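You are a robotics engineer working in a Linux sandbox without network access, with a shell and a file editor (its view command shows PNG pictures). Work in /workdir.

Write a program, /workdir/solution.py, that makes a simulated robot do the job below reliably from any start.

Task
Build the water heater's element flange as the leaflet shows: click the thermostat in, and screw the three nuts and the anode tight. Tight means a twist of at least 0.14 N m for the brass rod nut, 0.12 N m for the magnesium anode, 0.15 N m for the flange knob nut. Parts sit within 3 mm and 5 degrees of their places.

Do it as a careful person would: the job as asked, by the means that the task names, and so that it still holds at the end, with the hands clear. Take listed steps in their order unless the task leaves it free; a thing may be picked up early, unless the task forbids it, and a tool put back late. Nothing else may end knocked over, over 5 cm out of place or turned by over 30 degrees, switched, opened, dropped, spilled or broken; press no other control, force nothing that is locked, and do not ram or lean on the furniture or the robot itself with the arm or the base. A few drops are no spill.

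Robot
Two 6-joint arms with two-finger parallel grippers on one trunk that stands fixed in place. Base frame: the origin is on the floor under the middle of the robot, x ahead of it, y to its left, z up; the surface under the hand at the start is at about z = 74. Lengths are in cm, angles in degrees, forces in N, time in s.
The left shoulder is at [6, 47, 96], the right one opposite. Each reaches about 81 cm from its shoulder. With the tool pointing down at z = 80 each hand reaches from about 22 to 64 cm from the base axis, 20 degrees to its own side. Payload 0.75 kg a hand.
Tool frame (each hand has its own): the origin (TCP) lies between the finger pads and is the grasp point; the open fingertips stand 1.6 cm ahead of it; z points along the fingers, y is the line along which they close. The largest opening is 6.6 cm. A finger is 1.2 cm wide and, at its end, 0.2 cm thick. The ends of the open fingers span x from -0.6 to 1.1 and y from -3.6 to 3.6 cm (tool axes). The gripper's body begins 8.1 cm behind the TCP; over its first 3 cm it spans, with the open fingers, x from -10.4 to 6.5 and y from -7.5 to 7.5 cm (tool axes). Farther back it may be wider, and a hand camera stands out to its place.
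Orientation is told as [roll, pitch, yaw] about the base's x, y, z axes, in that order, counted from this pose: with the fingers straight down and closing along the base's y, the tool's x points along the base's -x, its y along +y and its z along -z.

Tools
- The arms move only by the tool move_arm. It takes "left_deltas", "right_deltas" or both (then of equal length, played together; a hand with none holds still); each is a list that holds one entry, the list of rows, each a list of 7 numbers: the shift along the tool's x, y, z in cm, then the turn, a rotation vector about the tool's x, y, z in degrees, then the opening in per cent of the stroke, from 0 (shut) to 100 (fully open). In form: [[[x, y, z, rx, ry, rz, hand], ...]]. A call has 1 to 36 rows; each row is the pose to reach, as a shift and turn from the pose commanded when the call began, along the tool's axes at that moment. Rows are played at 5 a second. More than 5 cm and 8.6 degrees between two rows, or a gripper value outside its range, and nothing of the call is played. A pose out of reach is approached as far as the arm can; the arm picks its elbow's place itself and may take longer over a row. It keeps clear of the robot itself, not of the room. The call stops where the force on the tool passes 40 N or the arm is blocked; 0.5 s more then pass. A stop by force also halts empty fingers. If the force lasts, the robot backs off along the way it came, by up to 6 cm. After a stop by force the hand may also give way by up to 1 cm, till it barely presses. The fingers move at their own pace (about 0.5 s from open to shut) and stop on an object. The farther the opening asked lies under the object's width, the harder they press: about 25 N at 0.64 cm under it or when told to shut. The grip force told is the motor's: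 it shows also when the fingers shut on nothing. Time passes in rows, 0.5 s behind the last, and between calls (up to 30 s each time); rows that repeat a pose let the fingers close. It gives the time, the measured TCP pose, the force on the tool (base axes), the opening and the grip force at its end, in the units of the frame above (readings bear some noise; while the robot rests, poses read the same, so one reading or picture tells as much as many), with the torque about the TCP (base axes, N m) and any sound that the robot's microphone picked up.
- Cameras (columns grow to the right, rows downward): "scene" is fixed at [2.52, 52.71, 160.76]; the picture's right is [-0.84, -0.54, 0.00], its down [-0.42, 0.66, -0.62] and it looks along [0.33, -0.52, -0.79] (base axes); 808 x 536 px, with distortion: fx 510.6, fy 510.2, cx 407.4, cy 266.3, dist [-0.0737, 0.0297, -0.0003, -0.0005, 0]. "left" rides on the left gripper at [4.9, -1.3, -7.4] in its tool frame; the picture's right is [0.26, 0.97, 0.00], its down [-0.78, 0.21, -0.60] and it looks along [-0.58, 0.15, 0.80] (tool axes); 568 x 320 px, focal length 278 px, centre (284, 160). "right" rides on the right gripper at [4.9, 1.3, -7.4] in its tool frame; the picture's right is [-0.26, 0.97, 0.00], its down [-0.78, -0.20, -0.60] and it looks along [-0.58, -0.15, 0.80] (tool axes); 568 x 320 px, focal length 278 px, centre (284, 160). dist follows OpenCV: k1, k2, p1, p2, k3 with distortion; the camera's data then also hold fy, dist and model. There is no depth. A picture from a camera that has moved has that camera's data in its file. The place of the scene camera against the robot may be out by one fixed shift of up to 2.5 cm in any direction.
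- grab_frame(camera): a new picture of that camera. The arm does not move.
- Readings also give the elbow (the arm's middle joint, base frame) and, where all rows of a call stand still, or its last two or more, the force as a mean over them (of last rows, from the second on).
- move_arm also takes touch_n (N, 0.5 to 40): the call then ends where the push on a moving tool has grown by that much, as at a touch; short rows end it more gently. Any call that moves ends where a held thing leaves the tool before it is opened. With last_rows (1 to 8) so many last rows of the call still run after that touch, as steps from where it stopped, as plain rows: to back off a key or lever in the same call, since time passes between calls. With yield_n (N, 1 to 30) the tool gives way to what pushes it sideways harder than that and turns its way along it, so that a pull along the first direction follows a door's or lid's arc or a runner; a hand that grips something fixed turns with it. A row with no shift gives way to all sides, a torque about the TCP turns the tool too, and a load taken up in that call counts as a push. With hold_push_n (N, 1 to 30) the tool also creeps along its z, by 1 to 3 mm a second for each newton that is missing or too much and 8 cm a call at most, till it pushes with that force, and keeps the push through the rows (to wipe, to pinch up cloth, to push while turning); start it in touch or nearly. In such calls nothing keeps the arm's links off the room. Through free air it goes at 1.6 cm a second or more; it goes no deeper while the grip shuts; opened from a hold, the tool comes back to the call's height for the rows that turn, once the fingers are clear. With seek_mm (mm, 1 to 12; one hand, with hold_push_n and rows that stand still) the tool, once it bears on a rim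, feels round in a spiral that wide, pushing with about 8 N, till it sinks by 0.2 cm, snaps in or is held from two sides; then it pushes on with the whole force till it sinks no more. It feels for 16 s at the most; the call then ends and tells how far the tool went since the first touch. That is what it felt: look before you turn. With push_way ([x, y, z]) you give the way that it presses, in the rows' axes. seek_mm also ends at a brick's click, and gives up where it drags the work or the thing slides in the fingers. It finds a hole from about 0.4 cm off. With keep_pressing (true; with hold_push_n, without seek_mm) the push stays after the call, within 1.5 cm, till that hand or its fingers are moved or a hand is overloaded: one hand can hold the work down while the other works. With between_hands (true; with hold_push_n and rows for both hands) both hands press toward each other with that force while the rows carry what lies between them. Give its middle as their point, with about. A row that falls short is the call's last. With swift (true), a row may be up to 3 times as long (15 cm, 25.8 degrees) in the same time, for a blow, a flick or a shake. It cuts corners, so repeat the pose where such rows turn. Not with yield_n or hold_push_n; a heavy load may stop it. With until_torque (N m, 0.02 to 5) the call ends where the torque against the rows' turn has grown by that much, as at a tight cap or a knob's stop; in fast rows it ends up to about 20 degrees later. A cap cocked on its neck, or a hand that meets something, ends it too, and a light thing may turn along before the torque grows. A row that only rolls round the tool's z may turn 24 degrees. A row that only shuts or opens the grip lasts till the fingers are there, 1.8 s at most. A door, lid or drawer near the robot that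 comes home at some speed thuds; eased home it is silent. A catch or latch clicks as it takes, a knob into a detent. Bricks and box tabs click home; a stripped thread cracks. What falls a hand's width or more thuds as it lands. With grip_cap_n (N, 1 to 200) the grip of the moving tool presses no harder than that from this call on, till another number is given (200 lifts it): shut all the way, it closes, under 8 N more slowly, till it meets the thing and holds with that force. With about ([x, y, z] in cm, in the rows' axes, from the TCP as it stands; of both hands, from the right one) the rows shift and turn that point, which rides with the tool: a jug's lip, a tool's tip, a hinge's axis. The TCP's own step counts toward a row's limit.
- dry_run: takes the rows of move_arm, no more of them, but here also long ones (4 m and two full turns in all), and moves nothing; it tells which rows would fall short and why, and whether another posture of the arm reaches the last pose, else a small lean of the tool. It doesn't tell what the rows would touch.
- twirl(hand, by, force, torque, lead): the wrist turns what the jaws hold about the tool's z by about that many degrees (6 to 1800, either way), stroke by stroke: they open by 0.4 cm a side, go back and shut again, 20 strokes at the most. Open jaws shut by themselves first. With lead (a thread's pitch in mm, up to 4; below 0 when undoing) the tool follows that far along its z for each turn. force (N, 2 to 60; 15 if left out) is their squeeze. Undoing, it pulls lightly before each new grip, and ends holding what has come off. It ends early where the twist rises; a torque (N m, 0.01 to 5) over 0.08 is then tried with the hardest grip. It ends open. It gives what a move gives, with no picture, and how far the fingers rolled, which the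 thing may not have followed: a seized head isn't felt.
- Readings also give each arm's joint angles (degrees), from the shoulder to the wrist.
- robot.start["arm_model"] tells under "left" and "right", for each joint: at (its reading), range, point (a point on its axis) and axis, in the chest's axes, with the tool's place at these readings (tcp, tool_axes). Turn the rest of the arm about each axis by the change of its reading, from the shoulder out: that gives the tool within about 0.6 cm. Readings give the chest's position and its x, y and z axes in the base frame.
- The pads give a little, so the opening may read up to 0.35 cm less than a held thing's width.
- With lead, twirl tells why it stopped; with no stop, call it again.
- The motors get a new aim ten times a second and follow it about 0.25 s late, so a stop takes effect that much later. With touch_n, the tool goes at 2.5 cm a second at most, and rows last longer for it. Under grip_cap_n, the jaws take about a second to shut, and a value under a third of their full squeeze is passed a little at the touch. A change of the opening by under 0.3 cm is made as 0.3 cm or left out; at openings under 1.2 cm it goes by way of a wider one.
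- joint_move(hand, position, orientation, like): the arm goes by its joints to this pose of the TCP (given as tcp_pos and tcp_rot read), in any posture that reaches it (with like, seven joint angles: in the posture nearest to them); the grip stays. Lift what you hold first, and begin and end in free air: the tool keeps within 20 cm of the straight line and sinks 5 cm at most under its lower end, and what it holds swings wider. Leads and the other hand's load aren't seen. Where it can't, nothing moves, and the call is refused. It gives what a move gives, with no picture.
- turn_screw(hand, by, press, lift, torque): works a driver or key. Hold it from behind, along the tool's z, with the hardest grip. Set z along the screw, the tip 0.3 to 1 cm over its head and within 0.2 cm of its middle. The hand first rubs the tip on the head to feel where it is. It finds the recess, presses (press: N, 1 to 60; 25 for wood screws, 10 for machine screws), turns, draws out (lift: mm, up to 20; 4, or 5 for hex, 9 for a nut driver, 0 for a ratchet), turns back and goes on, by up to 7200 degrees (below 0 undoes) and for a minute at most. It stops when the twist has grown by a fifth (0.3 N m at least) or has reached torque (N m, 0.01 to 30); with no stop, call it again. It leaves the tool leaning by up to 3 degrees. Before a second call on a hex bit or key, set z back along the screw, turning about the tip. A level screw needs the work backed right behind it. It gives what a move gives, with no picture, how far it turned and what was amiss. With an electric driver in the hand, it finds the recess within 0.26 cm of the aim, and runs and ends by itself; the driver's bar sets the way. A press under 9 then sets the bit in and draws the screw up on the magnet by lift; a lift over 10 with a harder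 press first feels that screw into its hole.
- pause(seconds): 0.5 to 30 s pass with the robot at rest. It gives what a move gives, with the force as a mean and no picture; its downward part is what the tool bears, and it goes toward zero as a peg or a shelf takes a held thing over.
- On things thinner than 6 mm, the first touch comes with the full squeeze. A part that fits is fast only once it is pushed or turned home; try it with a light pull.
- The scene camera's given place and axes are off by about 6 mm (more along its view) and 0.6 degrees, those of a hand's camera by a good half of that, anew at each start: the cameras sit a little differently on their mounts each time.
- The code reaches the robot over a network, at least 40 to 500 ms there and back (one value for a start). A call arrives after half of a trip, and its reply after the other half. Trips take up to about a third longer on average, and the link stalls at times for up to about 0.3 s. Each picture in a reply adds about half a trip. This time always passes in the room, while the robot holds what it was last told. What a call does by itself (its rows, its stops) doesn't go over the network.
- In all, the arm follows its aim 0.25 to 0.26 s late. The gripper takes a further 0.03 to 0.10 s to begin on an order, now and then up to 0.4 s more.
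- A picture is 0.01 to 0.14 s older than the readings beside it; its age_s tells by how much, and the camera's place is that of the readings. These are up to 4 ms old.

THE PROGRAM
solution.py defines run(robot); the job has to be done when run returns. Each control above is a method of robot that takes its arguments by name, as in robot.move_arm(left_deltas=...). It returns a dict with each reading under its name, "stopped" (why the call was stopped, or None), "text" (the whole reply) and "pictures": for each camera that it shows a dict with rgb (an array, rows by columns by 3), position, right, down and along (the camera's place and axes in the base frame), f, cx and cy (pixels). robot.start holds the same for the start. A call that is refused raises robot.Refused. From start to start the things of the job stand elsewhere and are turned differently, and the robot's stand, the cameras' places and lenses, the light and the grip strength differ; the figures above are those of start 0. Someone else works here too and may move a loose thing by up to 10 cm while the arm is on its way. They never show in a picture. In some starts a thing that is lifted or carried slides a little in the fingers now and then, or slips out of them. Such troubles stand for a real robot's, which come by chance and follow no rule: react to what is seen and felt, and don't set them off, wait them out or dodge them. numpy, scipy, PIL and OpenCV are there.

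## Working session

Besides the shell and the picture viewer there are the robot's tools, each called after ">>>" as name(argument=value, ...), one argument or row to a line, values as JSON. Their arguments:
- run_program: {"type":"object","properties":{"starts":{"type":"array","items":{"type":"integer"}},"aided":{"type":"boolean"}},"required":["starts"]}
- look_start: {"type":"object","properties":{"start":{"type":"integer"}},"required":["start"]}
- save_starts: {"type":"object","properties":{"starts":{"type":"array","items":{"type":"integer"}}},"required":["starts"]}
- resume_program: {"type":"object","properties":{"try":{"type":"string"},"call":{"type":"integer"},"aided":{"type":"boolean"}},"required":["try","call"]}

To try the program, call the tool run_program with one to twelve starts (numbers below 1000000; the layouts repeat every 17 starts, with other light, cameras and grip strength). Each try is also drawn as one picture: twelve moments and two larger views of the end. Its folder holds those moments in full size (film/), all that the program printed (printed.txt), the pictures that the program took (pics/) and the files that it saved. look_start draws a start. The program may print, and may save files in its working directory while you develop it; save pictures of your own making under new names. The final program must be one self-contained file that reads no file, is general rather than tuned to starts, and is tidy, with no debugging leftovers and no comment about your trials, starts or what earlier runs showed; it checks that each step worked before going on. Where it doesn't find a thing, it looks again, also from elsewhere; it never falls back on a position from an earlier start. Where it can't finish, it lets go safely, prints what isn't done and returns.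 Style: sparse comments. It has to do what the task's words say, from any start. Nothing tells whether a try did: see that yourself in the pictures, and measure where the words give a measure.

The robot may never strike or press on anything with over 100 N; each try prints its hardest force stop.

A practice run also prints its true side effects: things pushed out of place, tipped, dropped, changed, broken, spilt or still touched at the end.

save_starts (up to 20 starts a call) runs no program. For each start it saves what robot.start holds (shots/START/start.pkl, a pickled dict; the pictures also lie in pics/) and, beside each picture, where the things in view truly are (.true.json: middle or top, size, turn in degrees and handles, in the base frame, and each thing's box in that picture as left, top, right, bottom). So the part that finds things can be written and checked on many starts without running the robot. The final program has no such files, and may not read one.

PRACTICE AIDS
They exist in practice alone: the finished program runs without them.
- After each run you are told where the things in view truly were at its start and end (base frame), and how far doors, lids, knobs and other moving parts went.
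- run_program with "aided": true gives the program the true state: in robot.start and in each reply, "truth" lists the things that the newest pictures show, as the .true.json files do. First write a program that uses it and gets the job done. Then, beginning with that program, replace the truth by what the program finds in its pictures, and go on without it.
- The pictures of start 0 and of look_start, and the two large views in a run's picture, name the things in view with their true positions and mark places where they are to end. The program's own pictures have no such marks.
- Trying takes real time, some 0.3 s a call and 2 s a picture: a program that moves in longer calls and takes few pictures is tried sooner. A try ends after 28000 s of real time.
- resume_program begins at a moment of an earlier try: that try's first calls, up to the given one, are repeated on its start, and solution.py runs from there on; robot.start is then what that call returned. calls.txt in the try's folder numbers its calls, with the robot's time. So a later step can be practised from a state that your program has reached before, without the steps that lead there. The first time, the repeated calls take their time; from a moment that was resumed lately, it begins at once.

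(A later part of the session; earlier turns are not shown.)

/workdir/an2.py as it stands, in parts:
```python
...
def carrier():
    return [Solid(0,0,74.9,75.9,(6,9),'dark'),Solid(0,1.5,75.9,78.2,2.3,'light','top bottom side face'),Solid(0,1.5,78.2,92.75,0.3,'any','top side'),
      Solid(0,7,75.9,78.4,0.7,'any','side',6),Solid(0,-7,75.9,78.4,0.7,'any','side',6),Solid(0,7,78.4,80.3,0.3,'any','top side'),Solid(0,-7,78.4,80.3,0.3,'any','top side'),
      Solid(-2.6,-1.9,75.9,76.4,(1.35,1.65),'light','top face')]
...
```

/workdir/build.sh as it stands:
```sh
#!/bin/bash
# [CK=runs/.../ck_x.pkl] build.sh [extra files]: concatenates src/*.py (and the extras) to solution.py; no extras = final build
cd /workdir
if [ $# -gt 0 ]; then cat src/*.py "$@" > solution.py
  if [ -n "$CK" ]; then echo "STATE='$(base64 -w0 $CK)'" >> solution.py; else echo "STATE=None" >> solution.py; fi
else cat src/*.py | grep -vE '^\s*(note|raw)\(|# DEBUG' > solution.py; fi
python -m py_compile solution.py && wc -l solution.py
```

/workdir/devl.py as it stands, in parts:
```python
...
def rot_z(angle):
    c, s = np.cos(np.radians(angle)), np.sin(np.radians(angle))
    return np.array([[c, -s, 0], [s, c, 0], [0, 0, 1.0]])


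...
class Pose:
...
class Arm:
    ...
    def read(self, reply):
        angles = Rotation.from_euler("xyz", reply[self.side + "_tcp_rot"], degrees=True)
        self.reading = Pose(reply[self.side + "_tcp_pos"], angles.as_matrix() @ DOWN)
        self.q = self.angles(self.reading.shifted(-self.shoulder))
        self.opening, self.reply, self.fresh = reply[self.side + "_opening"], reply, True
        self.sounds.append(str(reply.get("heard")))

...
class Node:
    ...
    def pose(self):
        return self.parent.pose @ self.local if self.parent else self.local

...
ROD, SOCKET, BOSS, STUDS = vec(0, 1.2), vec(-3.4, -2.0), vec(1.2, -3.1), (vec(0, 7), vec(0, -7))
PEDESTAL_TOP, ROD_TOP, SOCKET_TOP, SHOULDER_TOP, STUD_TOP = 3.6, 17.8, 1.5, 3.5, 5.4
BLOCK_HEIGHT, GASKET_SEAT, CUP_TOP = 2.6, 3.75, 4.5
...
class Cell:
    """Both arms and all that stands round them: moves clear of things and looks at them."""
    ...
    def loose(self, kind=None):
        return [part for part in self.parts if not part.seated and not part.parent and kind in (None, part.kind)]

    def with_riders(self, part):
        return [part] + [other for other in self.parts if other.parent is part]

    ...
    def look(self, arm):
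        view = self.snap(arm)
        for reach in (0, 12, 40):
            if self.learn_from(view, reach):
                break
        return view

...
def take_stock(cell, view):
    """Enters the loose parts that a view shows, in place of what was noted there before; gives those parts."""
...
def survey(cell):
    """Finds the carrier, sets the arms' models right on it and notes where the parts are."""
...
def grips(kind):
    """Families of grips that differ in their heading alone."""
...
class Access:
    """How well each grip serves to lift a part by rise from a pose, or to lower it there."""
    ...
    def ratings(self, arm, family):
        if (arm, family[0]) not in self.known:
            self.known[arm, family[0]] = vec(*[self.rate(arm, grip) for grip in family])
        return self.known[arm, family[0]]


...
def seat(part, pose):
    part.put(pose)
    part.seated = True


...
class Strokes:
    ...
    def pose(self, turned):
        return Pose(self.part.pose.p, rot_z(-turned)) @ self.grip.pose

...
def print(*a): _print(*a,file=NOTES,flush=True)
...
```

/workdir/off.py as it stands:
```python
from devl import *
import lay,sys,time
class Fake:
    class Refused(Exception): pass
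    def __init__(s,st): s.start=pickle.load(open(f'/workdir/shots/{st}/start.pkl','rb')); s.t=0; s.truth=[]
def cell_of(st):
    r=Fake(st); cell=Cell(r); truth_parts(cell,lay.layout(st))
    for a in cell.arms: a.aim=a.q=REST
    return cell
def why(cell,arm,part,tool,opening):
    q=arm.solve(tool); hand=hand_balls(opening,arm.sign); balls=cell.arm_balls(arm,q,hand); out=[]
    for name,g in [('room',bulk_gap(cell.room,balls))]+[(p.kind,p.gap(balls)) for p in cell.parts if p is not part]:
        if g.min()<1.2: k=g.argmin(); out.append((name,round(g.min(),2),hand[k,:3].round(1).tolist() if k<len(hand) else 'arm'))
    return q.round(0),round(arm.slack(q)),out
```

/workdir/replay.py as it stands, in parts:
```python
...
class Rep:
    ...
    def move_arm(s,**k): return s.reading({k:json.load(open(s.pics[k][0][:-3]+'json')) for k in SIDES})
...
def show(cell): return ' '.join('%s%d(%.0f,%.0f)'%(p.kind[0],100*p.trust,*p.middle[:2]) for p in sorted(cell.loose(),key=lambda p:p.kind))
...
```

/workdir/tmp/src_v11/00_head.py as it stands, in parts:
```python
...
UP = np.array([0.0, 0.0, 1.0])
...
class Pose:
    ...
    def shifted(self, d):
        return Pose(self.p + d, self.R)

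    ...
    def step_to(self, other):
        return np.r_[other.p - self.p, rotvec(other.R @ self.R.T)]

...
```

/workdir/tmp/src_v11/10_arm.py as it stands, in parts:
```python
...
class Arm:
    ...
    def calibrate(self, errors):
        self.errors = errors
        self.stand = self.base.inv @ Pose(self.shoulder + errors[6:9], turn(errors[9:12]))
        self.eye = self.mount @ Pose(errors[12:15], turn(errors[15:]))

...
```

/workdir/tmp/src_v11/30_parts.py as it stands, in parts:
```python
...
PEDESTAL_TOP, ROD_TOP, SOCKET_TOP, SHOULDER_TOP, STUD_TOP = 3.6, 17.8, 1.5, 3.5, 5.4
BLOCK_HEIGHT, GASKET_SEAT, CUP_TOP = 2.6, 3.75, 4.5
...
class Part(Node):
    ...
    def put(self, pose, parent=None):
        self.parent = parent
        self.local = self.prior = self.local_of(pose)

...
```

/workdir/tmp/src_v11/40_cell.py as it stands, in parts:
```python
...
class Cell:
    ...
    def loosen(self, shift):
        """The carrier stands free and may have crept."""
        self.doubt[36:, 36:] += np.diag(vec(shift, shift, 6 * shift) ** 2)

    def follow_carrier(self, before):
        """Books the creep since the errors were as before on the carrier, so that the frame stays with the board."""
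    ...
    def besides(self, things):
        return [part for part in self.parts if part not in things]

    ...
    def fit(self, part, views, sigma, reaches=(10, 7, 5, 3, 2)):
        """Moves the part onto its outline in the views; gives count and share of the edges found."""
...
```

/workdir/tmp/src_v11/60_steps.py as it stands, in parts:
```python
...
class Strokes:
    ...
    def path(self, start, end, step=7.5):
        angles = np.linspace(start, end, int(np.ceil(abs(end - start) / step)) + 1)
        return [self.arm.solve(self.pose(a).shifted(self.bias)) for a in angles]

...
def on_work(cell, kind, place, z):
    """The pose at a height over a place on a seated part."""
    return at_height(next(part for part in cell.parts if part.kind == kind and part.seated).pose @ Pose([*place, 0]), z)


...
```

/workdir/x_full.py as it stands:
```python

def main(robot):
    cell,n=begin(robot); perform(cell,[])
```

>>> run_program(
  starts=[141,143,145,146,147,148,149,150,151,152,153,154],
)

```text
start 141: the program ran to its end; ended at 1549 s after 791 calls; force stops 0; side effects: none; picture: runs/043_start141/film.png
truly, at the start (base frame, cm): ceramic element block middle [52.1, 34.6, 76.2], turned 19.0 degrees; ceramic element block middle [45.8, 41.8, 76.2], turned 0.0 degrees; ceramic element block middle [60.9, 4.1, 76.2], turned -123.0 degrees; ceramic element block middle [39.2, 28.5, 76.2], turned -170.0 degrees; ceramic element block middle [29.8, 10.2, 76.2], turned -119.0 degrees; sheathed flange middle [50.5, -19.0, 82.7], turned -90.0 degrees; flange gasket middle [40.5, -38.5, 75.5], turned -105.0 degrees; stem thermostat middle [39.5, 36.5, 81.1], turned -90.0 degrees; brass rod nut middle [35.4, 44.7, 75.6], turned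 58.0 degrees; flange knob nut middle [34.9, 3.4, 76.1], turned 153.0 degrees; flange knob nut middle [29.9, -4.7, 76.1], turned -99.0 degrees; magnesium anode middle [55.5, -33.5, 84.2], turned -90.0 degrees; element carrier middle [48.5, 2.5, 83.8], turned -90.0 degrees; heater flange work board middle [45.5, 2.5, 76.7], turned -90.0 degrees
truly, at the end (base frame, cm): sheathed flange middle [48.0, 2.2, 86.3], turned -93.0 degrees; flange gasket middle [48.0, 2.1, 79.4], turned -159.0 degrees; flange knob nut middle [48.4, 9.2, 80.0], turned -115.0 degrees; flange knob nut middle [47.7, -4.8, 80.0], turned 53.0 degrees; magnesium anode middle [49.1, -1.0, 89.2], turned 10.0 degrees
The element flange is built.

start 143: the program ran to its end; ended at 1818 s after 888 calls; force stops 1, the hardest at 41 N; side effects: none; picture: runs/043_start143/film.png
truly, at the start (base frame, cm): ceramic element block middle [29.2, 3.6, 76.2], turned 101.0 degrees; ceramic element block middle [31.5, 27.7, 76.2], turned 137.0 degrees; ceramic element block middle [36.7, 9.6, 76.2], turned 45.0 degrees; ceramic element block middle [47.9, 31.1, 76.2], turned -179.0 degrees; ceramic element block middle [55.6, 31.1, 76.2], turned 75.0 degrees; sheathed flange middle [50.5, -19.0, 82.7], turned -90.0 degrees; flange gasket middle [45.7, -41.7, 75.5], turned 172.0 degrees; stem thermostat middle [39.5, 36.5, 81.1], turned -90.0 degrees; brass rod nut middle [59.5, 24.1, 75.6], turned -16.0 degrees; flange knob nut middle [32.0, -34.1, 76.1], turned -52.0 degrees; flange knob nut middle [59.4, -6.8, 76.1], turned -53.0 degrees; magnesium anode middle [55.5, -33.5, 84.2], turned -90.0 degrees; element carrier middle [48.5, 2.5, 83.8], turned -90.0 degrees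; heater flange work board middle [45.5, 2.5, 76.7], turned -90.0 degrees
truly, at the end (base frame, cm): sheathed flange middle [50.1, 3.3, 86.3], turned -81.0 degrees; flange gasket middle [50.1, 3.3, 79.4], turned -7.0 degrees; flange knob nut middle [51.2, -3.7, 80.0], turned -34.0 degrees; flange knob nut middle [49.1, 10.1, 80.0], turned 75.0 degrees; magnesium anode middle [51.7, 0.4, 89.2], turned 1.0 degrees
Attempt 1: the grip missed the block
Attempt 1: the right arm stopped: stopped in row 5 (right hand): the force on the tool passed its limit at 41 N (the readings are from after the stop); the commanded pose is now the measured one
The element flange is built.

start 145: the program ran to its end; ended at 1655 s after 839 calls; force stops 0; side effects: none; picture: runs/043_start145/film.png
truly, at the start (base frame, cm): ceramic element block middle [45.1, 31.7, 76.2], turned 76.0 degrees; ceramic element block middle [37.8, 41.9, 76.2], turned 166.0 degrees; ceramic element block middle [56.7, 8.2, 76.2], turned -73.0 degrees; ceramic element block middle [33.4, 22.1, 76.2], turned 37.0 degrees; ceramic element block middle [30.4, -0.4, 76.2], turned 159.0 degrees; sheathed flange middle [43.6, -21.3, 82.7], turned 80.0 degrees; flange gasket middle [26.7, -33.0, 75.5], turned -175.0 degrees; stem thermostat middle [34.5, 36.5, 81.1], turned -90.0 degrees; brass rod nut middle [51.8, 36.8, 75.6], turned 13.0 degrees; flange knob nut middle [55.1, -0.5, 76.1], turned -28.0 degrees; flange knob nut middle [27.1, 13.3, 76.1], turned 113.0 degrees; magnesium anode middle [50.5, -33.5, 84.2], turned -90.0 degrees; heater flange work board middle [40.5, 2.5, 76.7], turned -90.0 degrees; element carrier middle [43.5, 2.5, 83.8], turned -90.0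 degrees; element flange leaflet middle [73.0, 0.8, 87.3], turned -92.0 degrees
truly, at the end (base frame, cm): sheathed flange middle [42.1, 1.8, 86.3], turned -96.0 degrees; flange gasket middle [42.1, 1.7, 79.4], turned 122.0 degrees; flange knob nut middle [42.8, 8.8, 80.0], turned -132.0 degrees; flange knob nut middle [41.5, -5.1, 80.0], turned -29.0 degrees; magnesium anode middle [43.0, -1.4, 89.2], turned -3.0 degrees
Attempt 1: the block is not where it was
Attempt 1: the grip missed the knob
The element flange is built.

start 146: the program ran to its end; ended at 1655 s after 815 calls; force stops 0; side effects: none; picture: runs/043_start146/film.png
truly, at the start (base frame, cm): ceramic element block middle [49.6, 38.4, 76.2], turned 35.0 degrees; ceramic element block middle [38.8, 0.3, 76.2], turned 92.0 degrees; ceramic element block middle [62.1, -1.3, 76.2], turned 84.0 degrees; ceramic element block middle [27.7, 34.1, 76.2], turned -31.0 degrees; ceramic element block middle [33.1, 41.9, 76.2], turned -108.0 degrees; sheathed flange middle [52.5, -17.9, 82.7], turned 164.0 degrees; flange gasket middle [30.8, -22.0, 75.5], turned -68.0 degrees; stem thermostat middle [39.5, 36.5, 81.1], turned -90.0 degrees; brass rod nut middle [49.8, 22.2, 75.6], turned -169.0 degrees; flange knob nut middle [32.4, -32.0, 76.1], turned 78.0 degrees; magnesium anode middle [55.5, -33.5, 84.2], turned -90.0 degrees; heater flange work board middle [45.5, 2.5, 76.7], turned -90.0 degrees; element carrier middle [48.5, 2.5, 83.8], turned -90.0 degrees
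truly, at the end (base frame, cm): sheathed flange middle [48.5, 2.5, 86.3], turned -90.0 degrees; flange gasket middle [48.5, 2.6, 79.4], turned -160.0 degrees; stem thermostat middle [45.1, 0.6, 82.2], turned 90.0 degrees; flange knob nut middle [48.6, -4.4, 80.0], turned 51.0 degrees; flange knob nut middle [48.5, 9.6, 80.0], turned -168.0 degrees; magnesium anode middle [49.7, -0.6, 89.2], turned -15.0 degrees
Attempt 1: the block is not where it was
The element flange is built.

start 147: the program ran to its end; ended at 1644 s after 805 calls; force stops 0; side effects: none; picture: runs/043_start147/film.png
truly, at the start (base frame, cm): ceramic element block middle [55.8, 19.8, 76.2], turned 42.0 degrees; ceramic element block middle [65.8, 11.7, 76.2], turned 10.0 degrees; ceramic element block middle [37.2, 38.7, 76.2], turned -18.0 degrees; ceramic element block middle [56.7, 39.1, 76.2], turned -47.0 degrees; ceramic element block middle [37.5, 8.8, 76.2], turned 25.0 degrees; sheathed flange middle [58.4, -19.5, 82.7], turned -78.0 degrees; flange gasket middle [37.8, -27.8, 75.5], turned 79.0 degrees; stem thermostat middle [44.5, 36.5, 81.1], turned -90.0 degrees; brass rod nut middle [31.0, 24.5, 75.2], turned 97.0 degrees; flange knob nut middle [33.8, -7.9, 76.1], turned -167.0 degrees; flange knob nut middle [55.8, -42.2, 76.1], turned -123.0 degrees; magnesium anode middle [60.5, -33.5, 84.2], turned -90.0 degrees; element carrier middle [53.5, 2.5, 83.8], turned -90.0 degrees; heater flange work board middle [50.5, 2.5, 76.7], turned -90.0 degrees
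truly, at the end (base frame, cm): sheathed flange middle [51.8, 1.1, 86.3], turned -100.0 degrees; flange gasket middle [51.9, 1.1, 79.9], turned 22.0 degrees; flange knob nut middle [33.8, -7.9, 76.1], turned -167.0 degrees; flange knob nut middle [55.8, -42.2, 76.1], turned -123.0 degrees; magnesium anode middle [60.5, -33.5, 84.2], turned -90.0 degrees
Attempt 1: the left arm stopped: stopped in row 5 (left hand): the held thing left the tool; the commanded pose is now the measured one
Attempt 2: the left arm stopped: stopped in row 5 (left hand): the held thing left the tool; the commanded pose is now the measured one
Attempt 1: the gasket is not in its place
Attempt 2: no gasket was found
Attempt 3: no gasket was found
Attempt 4: no gasket was found
Attempt 5: no gasket was found
Attempt 6: no gasket was found
Giving up: too many mishaps
Not done: gasket, knob nut 1, knob nut 2, anode

start 148: the program ran to its end; ended at 1572 s after 769 calls; force stops 0; side effects: none; picture: runs/043_start148/film.png
truly, at the start (base frame, cm): ceramic element block middle [37.9, 25.6, 76.2], turned 10.0 degrees; ceramic element block middle [47.1, 23.4, 76.2], turned -109.0 degrees; ceramic element block middle [43.5, 45.2, 76.2], turned 148.0 degrees; ceramic element block middle [31.4, 0.9, 76.2], turned 89.0 degrees; ceramic element block middle [57.0, 27.5, 76.2], turned 149.0 degrees; sheathed flange middle [50.5, -19.0, 82.7], turned -90.0 degrees; flange gasket middle [31.5, -29.0, 75.5], turned -174.0 degrees; stem thermostat middle [39.5, 36.5, 81.1], turned -90.0 degrees; brass rod nut middle [32.6, 35.5, 75.6], turned 18.0 degrees; flange knob nut middle [36.3, -40.6, 76.1], turned -87.0 degrees; flange knob nut middle [55.1, -41.6,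 76.1], turned 125.0 degrees; magnesium anode middle [55.5, -33.5, 84.2], turned -90.0 degrees; heater flange work board middle [45.5, 2.5, 76.7], turned -90.0 degrees; element carrier middle [48.5, 2.5, 83.8], turned -90.0 degrees
truly, at the end (base frame, cm): sheathed flange middle [48.3, 2.4, 86.3], turned -91.0 degrees; flange gasket middle [48.2, 2.5, 79.4], turned 113.0 degrees; stem thermostat middle [44.9, 0.5, 82.2], turned -92.0 degrees; flange knob nut middle [48.2, -4.6, 80.0], turned 109.0 degrees; flange knob nut middle [48.5, 9.4, 80.0], turned -37.0 degrees; magnesium anode middle [49.4, -0.7, 89.2], turned -14.0 degrees
Attempt 1: the left arm stopped: stopped in row 5 (left hand): the held thing left the tool; the commanded pose is now the measured one
The element flange is built.

start 149: the program ran to its end; ended at 577 s after 295 calls; force stops 0; side effects: none; picture: runs/043_start149/film.png
truly, at the start (base frame, cm): ceramic element block middle [23.8, 1.6, 76.2], turned -117.0 degrees; ceramic element block middle [37.9, 27.2, 76.2], turned -18.0 degrees; ceramic element block middle [32.4, 5.3, 76.2], turned -14.0 degrees; ceramic element block middle [47.3, 21.6, 76.2], turned -106.0 degrees; ceramic element block middle [22.8, 26.0, 76.2], turned -34.0 degrees; sheathed flange middle [49.1, -19.2, 82.7], turned 8.0 degrees; flange gasket middle [37.5, -41.6, 75.5], turned 158.0 degrees; stem thermostat middle [34.5, 36.5, 81.1], turned -90.0 degrees; brass rod nut middle [38.4, 39.8, 75.6], turned 82.0 degrees; flange knob nut middle [36.2, 18.3, 76.1], turned -121.0 degrees; flange knob nut middle [49.1, -38.2, 76.1], turned -68.0 degrees; magnesium anode middle [50.5, -33.5, 84.2], turned -90.0 degrees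; element carrier middle [43.5, 2.5, 83.8], turned -90.0 degrees; heater flange work board middle [40.5, 2.5, 76.7], turned -90.0 degrees
truly, at the end (base frame, cm): ceramic element block middle [43.5, 3.8, 85.0], turned 136.0 degrees; ceramic element block middle [43.5, 3.7, 87.6], turned 135.0 degrees; ceramic element block middle [43.5, 3.8, 79.8], turned 0.0 degrees; ceramic element block middle [43.6, 3.7, 82.4], turned -89.0 degrees; ceramic element block middle [43.5, 3.7, 90.2], turned 46.0 degrees; sheathed flange middle [49.1, -19.2, 82.7], turned 8.0 degrees; flange gasket middle [37.5, -41.6, 75.5], turned 158.0 degrees; stem thermostat middle [40.1, 0.5, 82.2], turned -90.0 degrees; brass rod nut middle [38.4, 39.8, 75.6], turned 82.0 degrees; flange knob nut middle [36.2, 18.3, 76.1], turned -121.0 degrees; flange knob nut middle [49.1, -38.2, 76.1], turned -68.0 degrees; magnesium anode middle [50.5, -33.5, 84.2], turned -90.0 degrees
Attempt 1: no grip for the nut
Attempt 2: no grip for the nut
Attempt 3: no grip for the nut
Attempt 4: no grip for the nut
Attempt 5: no grip for the nut
Attempt 6: no grip for the nut
Giving up: too many mishaps
Not done: rod nut, flange, gasket, knob nut 1, knob nut 2, anode

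start 150: the program ran to its end; ended at 1482 s after 750 calls; force stops 0; side effects: none; picture: runs/043_start150/film.png
truly, at the start (base frame, cm): ceramic element block middle [38.5, 27.8, 76.2], turned -87.0 degrees; ceramic element block middle [45.9, 25.4, 76.2], turned 58.0 degrees; ceramic element block middle [26.4, 26.3, 75.9], turned 132.0 degrees; ceramic element block middle [36.8, 6.0, 76.2], turned 78.0 degrees; ceramic element block middle [48.5, 36.5, 76.2], turned 22.0 degrees; sheathed flange middle [42.5, -18.9, 82.7], turned -3.0 degrees; flange gasket middle [37.5, -38.4, 75.5], turned 6.0 degrees; stem thermostat middle [39.5, 36.5, 81.1], turned -90.0 degrees; brass rod nut middle [29.8, 5.2, 75.6], turned 157.0 degrees; flange knob nut middle [36.9, -0.8, 76.1], turned -96.0 degrees; flange knob nut middle [24.9, -26.0, 75.2], turned 104.0 degrees; magnesium anode middle [55.5, -33.5, 84.2], turned -90.0 degrees; heater flange work board middle [45.5, 2.5, 76.7], turned -90.0 degrees; element carrier middle [48.5, 2.5, 83.8], turned -90.0 degrees
truly, at the end (base frame, cm): sheathed flange middle [48.3, 2.4, 86.3], turned -91.0 degrees; flange gasket middle [48.3, 2.3, 79.4], turned -54.0 degrees; stem thermostat middle [44.9, 0.4, 82.1], turned -91.0 degrees; flange knob nut middle [48.5, 9.3, 80.0], turned 20.0 degrees; flange knob nut middle [48.2, -4.7, 80.0], turned -103.0 degrees; magnesium anode middle [49.5, -0.7, 89.2], turned -10.0 degrees
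The element flange is built.

start 151: the program ran to its end; ended at 1885 s after 831 calls; force stops 0; side effects: none; picture: runs/043_start151/film.png
truly, at the start (base frame, cm): ceramic element block middle [31.7, 13.2, 76.2], turned -147.0 degrees; ceramic element block middle [60.9, -1.5, 76.2], turned 123.0 degrees; ceramic element block middle [54.9, 36.9, 76.2], turned 138.0 degrees; ceramic element block middle [61.9, 20.5, 76.2], turned 81.0 degrees; ceramic element block middle [49.3, 26.9, 76.2], turned 82.0 degrees; sheathed flange middle [50.5, -19.0, 82.7], turned -90.0 degrees; flange gasket middle [37.9, -38.0, 75.5], turned 148.0 degrees; stem thermostat middle [39.5, 36.5, 81.1], turned -90.0 degrees; brass rod nut middle [39.7, 0.1, 75.6], turned -4.0 degrees; flange knob nut middle [32.3, 1.1, 76.1], turned -95.0 degrees; flange knob nut middle [28.0, -23.8, 76.1], turned 157.0 degrees; magnesium anode middle [55.5, -33.5, 84.2], turned -90.0 degrees; element carrier middle [48.5, 2.5, 83.8], turned -90.0 degrees; heater flange work board middle [45.5, 2.5, 76.7], turned -90.0 degrees
truly, at the end (base frame, cm): sheathed flange middle [47.9, 2.0, 86.3], turned -93.0 degrees; flange gasket middle [47.8, 2.0, 79.4], turned 99.0 degrees; stem thermostat middle [44.4, 0.2, 82.2], turned -93.0 degrees; flange knob nut middle [48.3, 9.1, 80.0], turned 174.0 degrees; flange knob nut middle [47.6, -4.9, 80.0], turned 140.0 degrees; magnesium anode middle [48.9, -1.2, 89.2], turned -9.0 degrees
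Attempt 1: the left arm stopped: stopped in row 5 (left hand): the held thing left the tool; the commanded pose is now the measured one
Attempt 1: the left arm stopped: stopped in row 5 (left hand): the held thing left the tool; the commanded pose is now the measured one
The element flange is built.

start 152: the program ran to its end; ended at 1574 s after 806 calls; force stops 0; side effects: none; picture: runs/043_start152/film.png
truly, at the start (base frame, cm): ceramic element block middle [63.2, 26.8, 76.2], turned 30.0 degrees; ceramic element block middle [29.5, 2.5, 76.2], turned 136.0 degrees; ceramic element block middle [60.7, 5.9, 76.2], turned -98.0 degrees; ceramic element block middle [25.8, 10.0, 75.8], turned -154.0 degrees; ceramic element block middle [55.2, 32.2, 76.2], turned 23.0 degrees; sheathed flange middle [52.9, -26.0, 82.7], turned -13.0 degrees; flange gasket middle [36.7, -47.9, 75.4], turned -14.0 degrees; stem thermostat middle [39.5, 31.5, 81.1], turned -90.0 degrees; brass rod nut middle [40.8, 14.4, 75.6], turned 102.0 degrees; flange knob nut middle [30.6, -33.7, 76.1], turned 34.0 degrees; flange knob nut middle [34.8, -16.7, 76.1], turned -55.0 degrees; magnesium anode middle [55.5, -38.5, 84.2], turned -90.0 degrees; element carrier middle [48.5, -2.5, 83.8], turned -90.0 degrees; heater flange work board middle [45.5, -2.5, 76.7], turned -90.0 degrees
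truly, at the end (base frame, cm): sheathed flange middle [48.2, -2.7, 86.3], turned -92.0 degrees; flange gasket middle [48.1, -2.7, 79.4], turned 164.0 degrees; flange knob nut middle [48.0, -9.7, 80.0], turned 20.0 degrees; flange knob nut middle [48.5, 4.3, 80.0], turned 177.0 degrees; magnesium anode middle [49.3, -5.9, 89.2], turned 3.0 degrees
Attempt 1: the right arm stopped: stopped in row 6 (right hand): the held thing left the tool; the commanded pose is now the measured one
The element flange is built.

start 153: the program ran to its end; ended at 1813 s after 796 calls; force stops 0; side effects: none; picture: runs/043_start153/film.png
truly, at the start (base frame, cm): ceramic element block middle [56.4, 29.4, 76.2], turned 129.0 degrees; ceramic element block middle [23.7, 3.9, 76.2], turned -37.0 degrees; ceramic element block middle [28.7, 36.1, 76.2], turned -136.0 degrees; ceramic element block middle [53.0, 20.3, 76.2], turned 147.0 degrees; ceramic element block middle [46.0, 40.2, 76.2], turned 49.0 degrees; sheathed flange middle [45.5, -19.0, 82.7], turned -90.0 degrees; flange gasket middle [32.8, -39.6, 75.5], turned -108.0 degrees; stem thermostat middle [34.5, 36.5, 81.1], turned -90.0 degrees; brass rod nut middle [45.9, 28.6, 75.6], turned 14.0 degrees; flange knob nut middle [32.5, -25.7, 76.1], turned -97.0 degrees; magnesium anode middle [50.5, -33.5, 84.2], turned -90.0 degrees; heater flange work board middle [40.5, 2.5, 76.7], turned -90.0 degrees; element carrier middle [43.5, 2.5, 83.8], turned -90.0 degrees
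truly, at the end (base frame, cm): sheathed flange middle [43.7, 2.4, 86.3], turned -89.0 degrees; flange gasket middle [43.6, 2.4, 79.4], turned -161.0 degrees; flange knob nut middle [43.5, 9.5, 80.0], turned -5.0 degrees; flange knob nut middle [43.8, -4.5, 80.0], turned -129.0 degrees; magnesium anode middle [44.9, -0.6, 89.2], turned 0.0 degrees
Attempt 1: the right arm stopped: stopped in row 13 (right hand): the held thing left the tool; the commanded pose is now the measured one
The element flange is built.

start 154: the program ran to its end; ended at 1614 s after 854 calls; force stops 0; side effects: none; picture: runs/043_start154/film.png
truly, at the start (base frame, cm): ceramic element block middle [58.8, 32.4, 76.2], turned 56.0 degrees; ceramic element block middle [26.9, 4.3, 76.0], turned -36.0 degrees; ceramic element block middle [46.4, 40.6, 76.2], turned -153.0 degrees; ceramic element block middle [56.7, 21.3, 76.2], turned 71.0 degrees; ceramic element block middle [47.6, 30.1, 76.2], turned 47.0 degrees; sheathed flange middle [50.5, -19.0, 82.7], turned -90.0 degrees; flange gasket middle [30.6, -22.9, 75.5], turned 142.0 degrees; stem thermostat middle [39.5, 36.5, 81.1], turned -90.0 degrees; brass rod nut middle [61.0, 3.4, 75.6], turned -76.0 degrees; flange knob nut middle [28.5, 16.1, 76.1], turned 110.0 degrees; flange knob nut middle [32.3, -39.8, 76.1], turned 64.0 degrees; magnesium anode middle [55.5, -33.5, 84.2], turned -90.0 degrees; heater flange work board middle [45.5, 2.5, 76.7], turned -90.0 degrees; element carrier middle [48.5, 2.5, 83.8], turned -90.0 degrees
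truly, at the end (base frame, cm): sheathed flange middle [48.1, 2.3, 86.3], turned -92.0 degrees; flange gasket middle [48.1, 2.3, 79.4], turned 57.0 degrees; flange knob nut middle [48.4, 9.2, 80.0], turned 77.0 degrees; flange knob nut middle [47.9, -4.8, 80.0], turned 81.0 degrees; magnesium anode middle [49.2, -0.9, 89.2], turned 1.0 degrees
The element flange is built.
```

```bash
cd /workdir && tail -32 runs/043_start149/calls.txt | tr '\n' ';'; ls runs/043_start149/pics/*.png | tail -12 | xargs -n1 basename | tr '\n' ' '; python - <<'EOF'
import cv2,glob,os,numpy as np
fs=sorted(glob.glob('runs/043_start149/pics/*.png'))[-8:]
ims=[]
for f in fs:
    im=cv2.imread(f)
    if 'scene' not in f: im=np.ascontiguousarray(im[::-1,::-1])
    im=cv2.resize(im,(426,240),interpolation=cv2.INTER_AREA); cv2.putText(im,os.path.basename(f)[:-4],(150,16),0,0.55,(0,255,255),2); ims.append(im)
cv2.imwrite('tmp/a.png',np.vstack([np.hstack(ims[i:i+4]) for i in range(0,len(ims),4)]))
EOF
echo; awk '{print $1,$2,$4}' runs/043_start147/calls.txt | sed -n '470,640p' | awk '$3=="grab_frame"{printf "g"; next}{printf " %s@%d",$1,$2}'
```

```text
264 515.2 s move_arm;265 521.0 s move_arm;266 526.9 s move_arm;267 527.3 s grab_frame;268 527.7 s grab_frame;269 529.6 s move_arm;270 531.8 s move_arm;271 532.1 s grab_frame;272 532.6 s grab_frame;273 534.7 s move_arm;274 535.0 s grab_frame;275 535.6 s grab_frame;276 537.9 s move_arm;277 539.2 s move_arm;278 540.6 s move_arm;279 542.9 s move_arm;280 543.2 s grab_frame;281 543.7 s grab_frame;282 548.8 s move_arm;283 550.0 s move_arm;284 550.3 s grab_frame;285 553.5 s move_arm;286 553.9 s grab_frame;287 556.2 s grab_frame;288 559.4 s move_arm;289 559.7 s grab_frame;290 562.9 s move_arm;291 563.2 s grab_frame;292 566.4 s move_arm;293 566.6 s grab_frame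;294 571.0 s move_arm;295 576.7 s move_arm;316_left.png 317_right.png 319_left.png 320_right.png 325_left.png 326_right.png 329_left.png 331_left.png 332_left.png 334_left.png 337_left.png 339_left.png 
gg 472@975 473@977 474@979 475@982gg 478@985 479@987 480@990 481@992gg 484@995 485@998 486@1000 487@1002gg 490@1006gg 493@1009 494@1011 495@1013gg 498@1016gg 501@1021gg 504@1029 505@1030g 507@1034g 509@1039 510@1043g 512@1050g 514@1054g 516@1057g 518@1061g 520@1064g 522@1068g 524@1071g 526@1076g 528@1080g 530@1084g 532@1087g 534@1091g 536@1095g 538@1098g 540@1102 541@1106g 543@1111g 545@1115g 547@1119g 549@1122g 551@1127g 553@1130g 555@1135g 557@1139g 559@1144g 561@1147g 563@1151g 565@1156g 567@1159g 569@1164g 571@1170g 573@1174g 575@1178g 577@1181g 579@1184g 581@1189g 583@1192g 585@1196g 587@1200g 589@1204g 591@1207g 593@1211g 595@1215g 597@1218g 599@1222 600@1226g 602@1231g 604@1235g 606@1239g 608@1242g 610@1247g 612@1250g 614@1254g 616@1259g 618@1263g 620@1267g 622@1271g 624@1275g 626@1279g 628@1283g 630@1289g 632@1293g 634@1297g 636@1300g 638@1304g 640@1308
```

View /workdir/tmp/a.png

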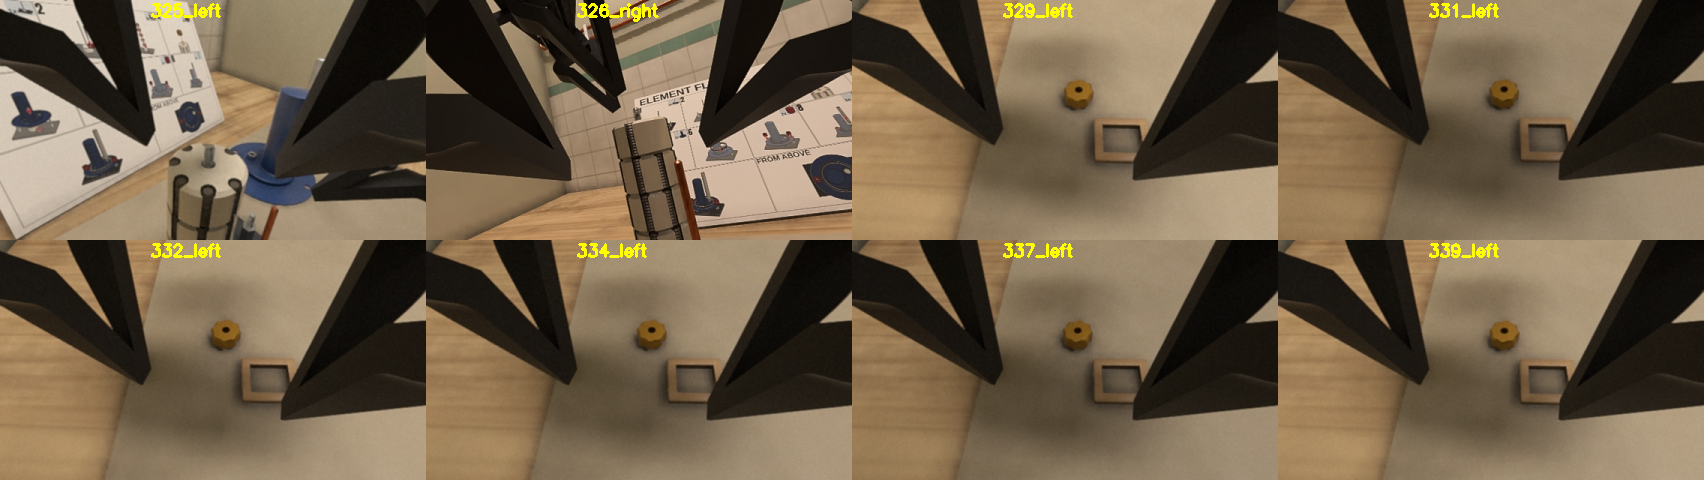

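```bash
cd /workdir && ./build.sh x_tools.py x_full.py >/dev/null && cp solution.py devl.py && cp tmp/final_v3.py solution.py && cat > tmp/q5.py <<'EOF'
import sys; sys.path.insert(0,'/workdir')
from replay import *
from off import why
d='runs/043_start149'
r=Rep(d); cell=Cell(r); survey(cell); print(show(cell)); print([(p.kind,p.pose.p) for p in cell.parts if p.kind in ('tray','cup')],cell.leaflet_span,cell.platform_edge)
t=cell.loose('thermostat')[0]
for h in cell.with_riders(t)[1:]: seat(h,h.pose)
seat(t,Pose([*SOCKET,1.0]))
for n,b in enumerate(cell.loose('block')[:5]): seat(b,Pose([*ROD,PEDESTAL_TOP+n*BLOCK_HEIGHT]))
for f in ('329','331'):
    r.pics['left']=[d+'/pics/%s_left.png'%f]; arm=cell.arms[0]; arm.read(r.move_arm())
    n=cell.loose('nut')[0]; n.distance=np.inf
    view=cell.look(arm); print(take_stock(cell,view) and show(cell))
part=min(cell.loose('nut'),key=lambda p:np.linalg.norm(p.middle-[-5,37,0])); print(part.pose.p,part.pose.lean)
goal=Pose([*ROD,17.17],rot_z(90)); start,end=Access(cell,part,part.pose),Access(cell,part,goal,ROD_TOP+3.2-17.17)
print(start.lift)
for fam in grips('nut')[:6]: print(fam[0].tilt,[(round(a.ratings(arm,fam).max(),2)) for a in (start,end)])
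EOF
python tmp/q5.py
```

```text
a76(7,-36) b62(4,19) b59(-6,25) b59(-20,-1) b67(-11,3) f62(6,-22) g90(-6,-45) k67(6,-41) k68(-7,16) n65(-5,38) t77(-9,34)
[('cup', array([  7.26, -36.46,  -0.04])), ('tray', array([-9.  , 34.41, -0.22]))] [-32, 16] -25.929048407763037
a76(7,-36) f62(6,-22) g90(-6,-45) k67(6,-41) k68(-7,16) n84(-5,37)
a76(7,-36) f62(6,-22) g90(-6,-45) k67(6,-41) k68(-7,16) n84(-5,37)
[-5.05 37.38 -0.27] 0.04784251654091161
[0. 0. 3.]
40 [np.float64(-0.29), np.float64(0.98)]
32 [np.float64(-0.32), np.float64(0.97)]
48 [np.float64(-0.27), np.float64(0.86)]
55 [np.float64(-0.17), np.float64(0.81)]
22 [np.float64(-0.28), np.float64(0.88)]
10 [np.float64(0.03), np.float64(0.75)]
```

```bash
cd /workdir && python - <<'EOF'
import cv2,glob,os,numpy as np
fs=[f for f in sorted(glob.glob('runs/043_start147/pics/*.png'))]
grabs=[int(l.split()[0]) for l in open('runs/043_start147/calls.txt') if 'grab' in l]
fs=fs[3:]; print(len(fs),len(grabs))
sel=[(c,f) for c,f in zip(grabs,fs) if 488<=c<=511]
ims=[]
for c,f in sel[:12]:
    im=cv2.imread(f)
    if 'scene' not in f: im=np.ascontiguousarray(im[::-1,::-1])
    im=cv2.resize(im,(568,320),interpolation=cv2.INTER_AREA); cv2.putText(im,'%d '%c+os.path.basename(f)[:-4],(200,16),0,0.55,(0,255,255),2); ims.append(im)
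while len(ims)%3: ims.append(0*ims[0])
cv2.imwrite('tmp/a.png',np.vstack([np.hstack(ims[i:i+3]) for i in range(0,len(ims),3)]))
EOF
```

```text
324 324
```

View /workdir/tmp/a.png

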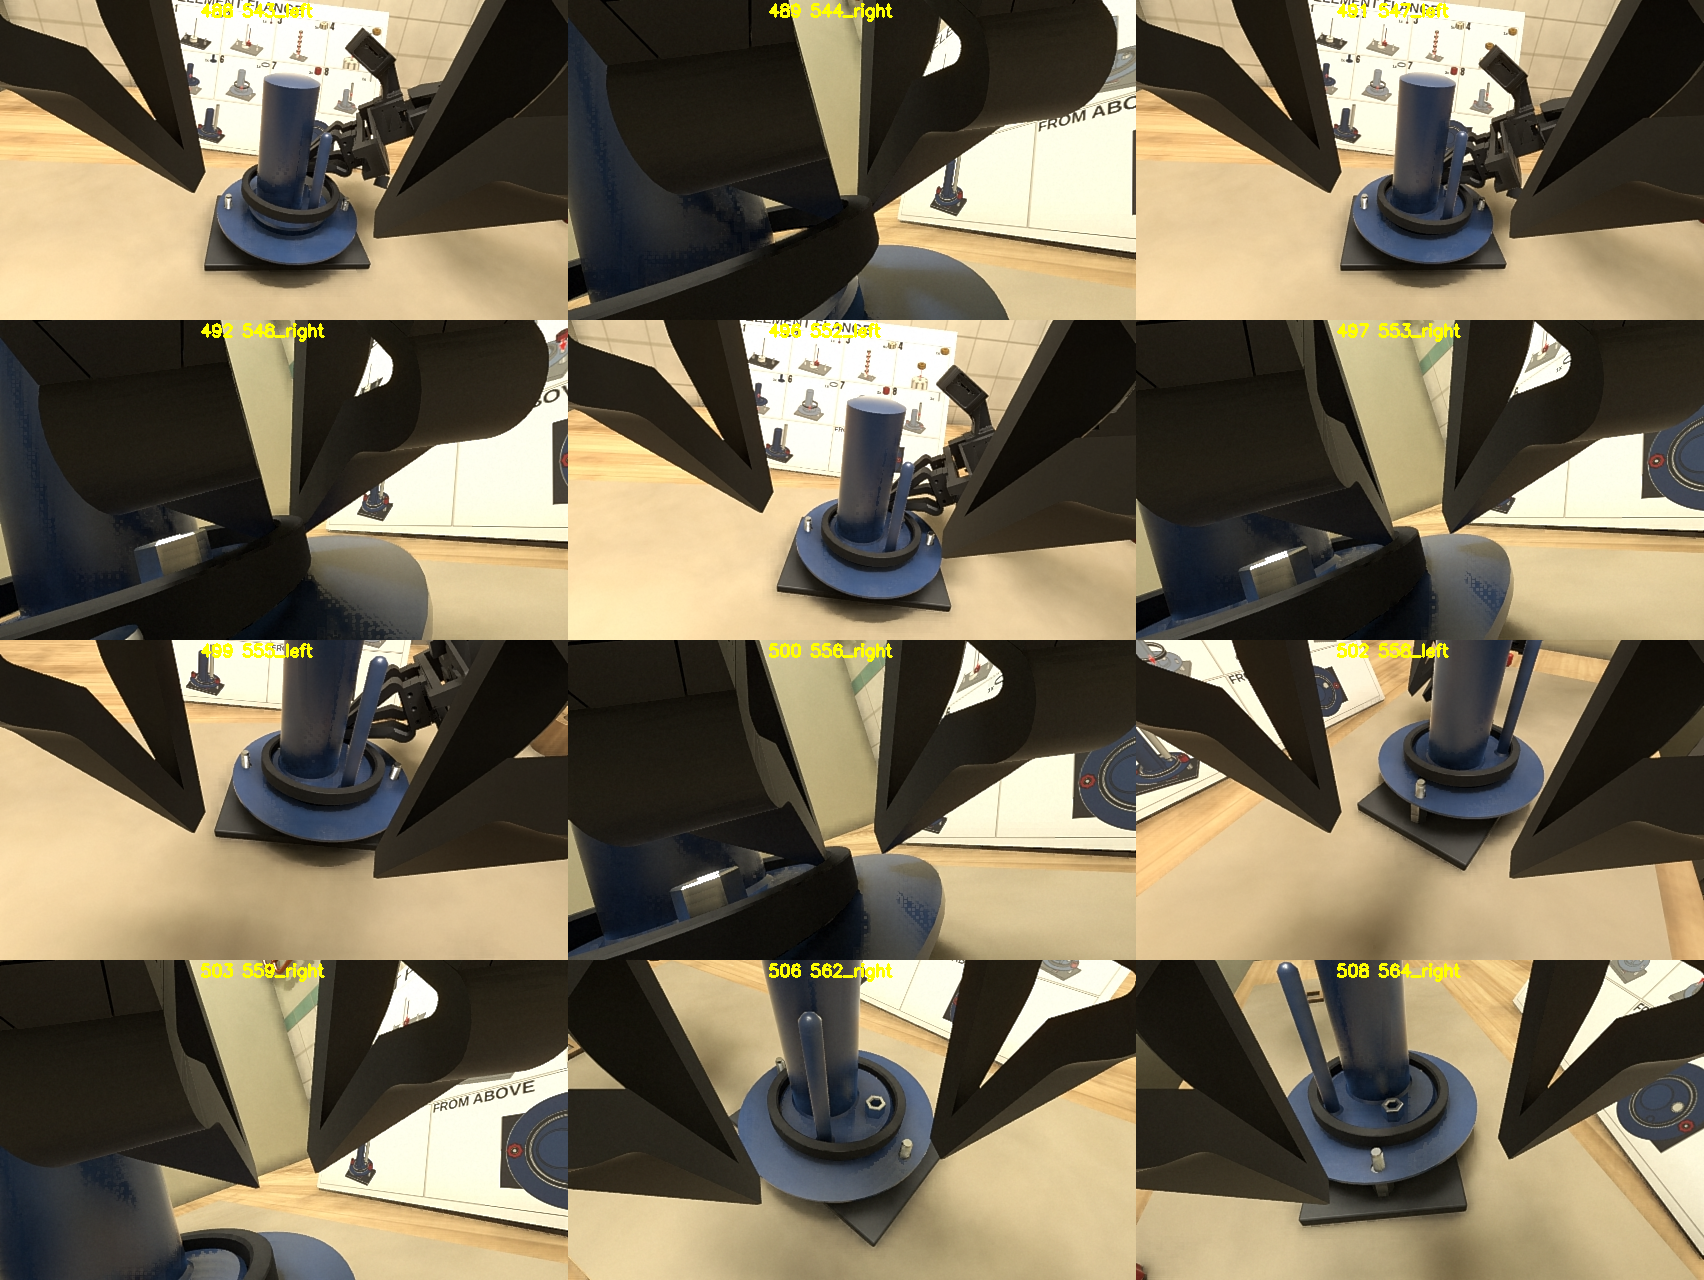

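```bash
cd /workdir && cat > tmp/q6.py <<'EOF'
import sys; sys.path.insert(0,'/workdir')
from replay import *
d='runs/043_start147'
r=Rep(d); cell=Cell(r); survey(cell); print(show(cell))
seat(cell.loose('thermostat')[0],Pose([*SOCKET,1.0]))
for n,b in enumerate(cell.loose('block')[:5]): seat(b,Pose([*ROD,PEDESTAL_TOP+n*BLOCK_HEIGHT]))
cell.parts=cell.besides(cell.loose('nut')+cell.loose('block'))
f=cell.loose('flange')[0]; seat(f,Pose([0,0,SHOULDER_TOP])); f.datum=True
before=cell.errors.copy()
cell.errors[36:]+=[-1.7,-1.4,-10]; cell.calibrate(cell.errors); cell.loosen(0.15)
part=cell.loose('gasket')[0]; part.put(Pose([0,0,4.2]))
def look(side,n):
    r.pics[side]=[d+'/pics/%d_%s.png'%(n,side)]; arm=cell.arms[side=='right']; arm.read(r.move_arm()); arm.opening=6.59 if side=='left' or n>560 else 2.0
    v=cell.look(arm); print('  ',side,n,v.score[:2]); return v
for l,rr in ((543,544),(547,548)): look('left',l)
cell.follow_carrier(before); print(cell.carrier.pose.p,cell.carrier.pose.yaw)
goal=on_work(cell,'flange',(0,0),GASKET_SEAT)
for l,rr in ((552,553),(555,556),(558,559),(558,562),(558,564)):
    views=[look('left',l),look('right',rr)]
    for rise in (0,0.5,1,1.6):
        part.put(goal.shifted(rise*UP)); hits,share=cell.fit(part,views,[0.15,0.15,0.3,1+3*rise,1+3*rise,2])
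        print(rise,hits,round(share,2),goal.step_to(part.pose))
pickle.dump((cell.errors,cell.doubt),open('tmp/e147.pkl','wb'))
EOF
python tmp/q6.py; grep -n joint_move runs/043_start143/calls.txt; ls runs/043_start143/film
```

```text
a73(8,-37) b64(2,17) b52(3,37) b83(12,9) b64(-16,6) b47(21,8) b75(-17,37) f67(5,-22) g89(-16,-30) k71(4,-47) k64(2,-44) k70(-20,-10) n47(-24,22) t80(-9,35)
   left 543 (np.float64(131.7103276708258), np.float64(0.36184155953523567))
   left 547 (np.float64(157.8212890237496), np.float64(0.43120570771516287))
[-1.7  -1.41  0.  ] -10.000000000000004
   left 552 (np.float64(270.06388082983904), np.float64(0.746032819971931))
1:1 0.9 s joint_move
5:5 7.0 s joint_move
420:420 792.2 s joint_move
646:646 1275.9 s joint_move
700:700 1376.9 s joint_move
726:726 1437.9 s joint_move
732:732 1446.9 s joint_move
874:874 1781.8 s joint_move
00_0s.png
01_50s.png
02_96s.png
03_182s.png
04_294s.png
05_451s.png
06_642s.png
07_792s.png
08_982s.png
09_1285s.png
10_1525s.png
11_1818s.pngTraceback (most recent call last):
  File "/workdir/tmp/q6.py", line 19, in <module>
    views=[look('left',l),look('right',rr)]
                          ~~~~^^^^^^^^^^^^
  File "/workdir/tmp/q6.py", line 13, in look
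    r.pics[side]=[d+'/pics/%d_%s.png'%(n,side)]; arm=cell.arms[side=='right']; arm.read(r.move_arm()); arm.opening=6.59 if side=='left' or n>560 else 2.0
                                                                                        ~~~~~~~~~~^^
  File "/workdir/replay.py", line 26, in move_arm
    def move_arm(s,**k): return s.reading({k:json.load(open(s.pics[k][0][:-3]+'json')) for k in SIDES})
                                                            ~~~~~~~~~^^^
IndexError: list index out of range
```

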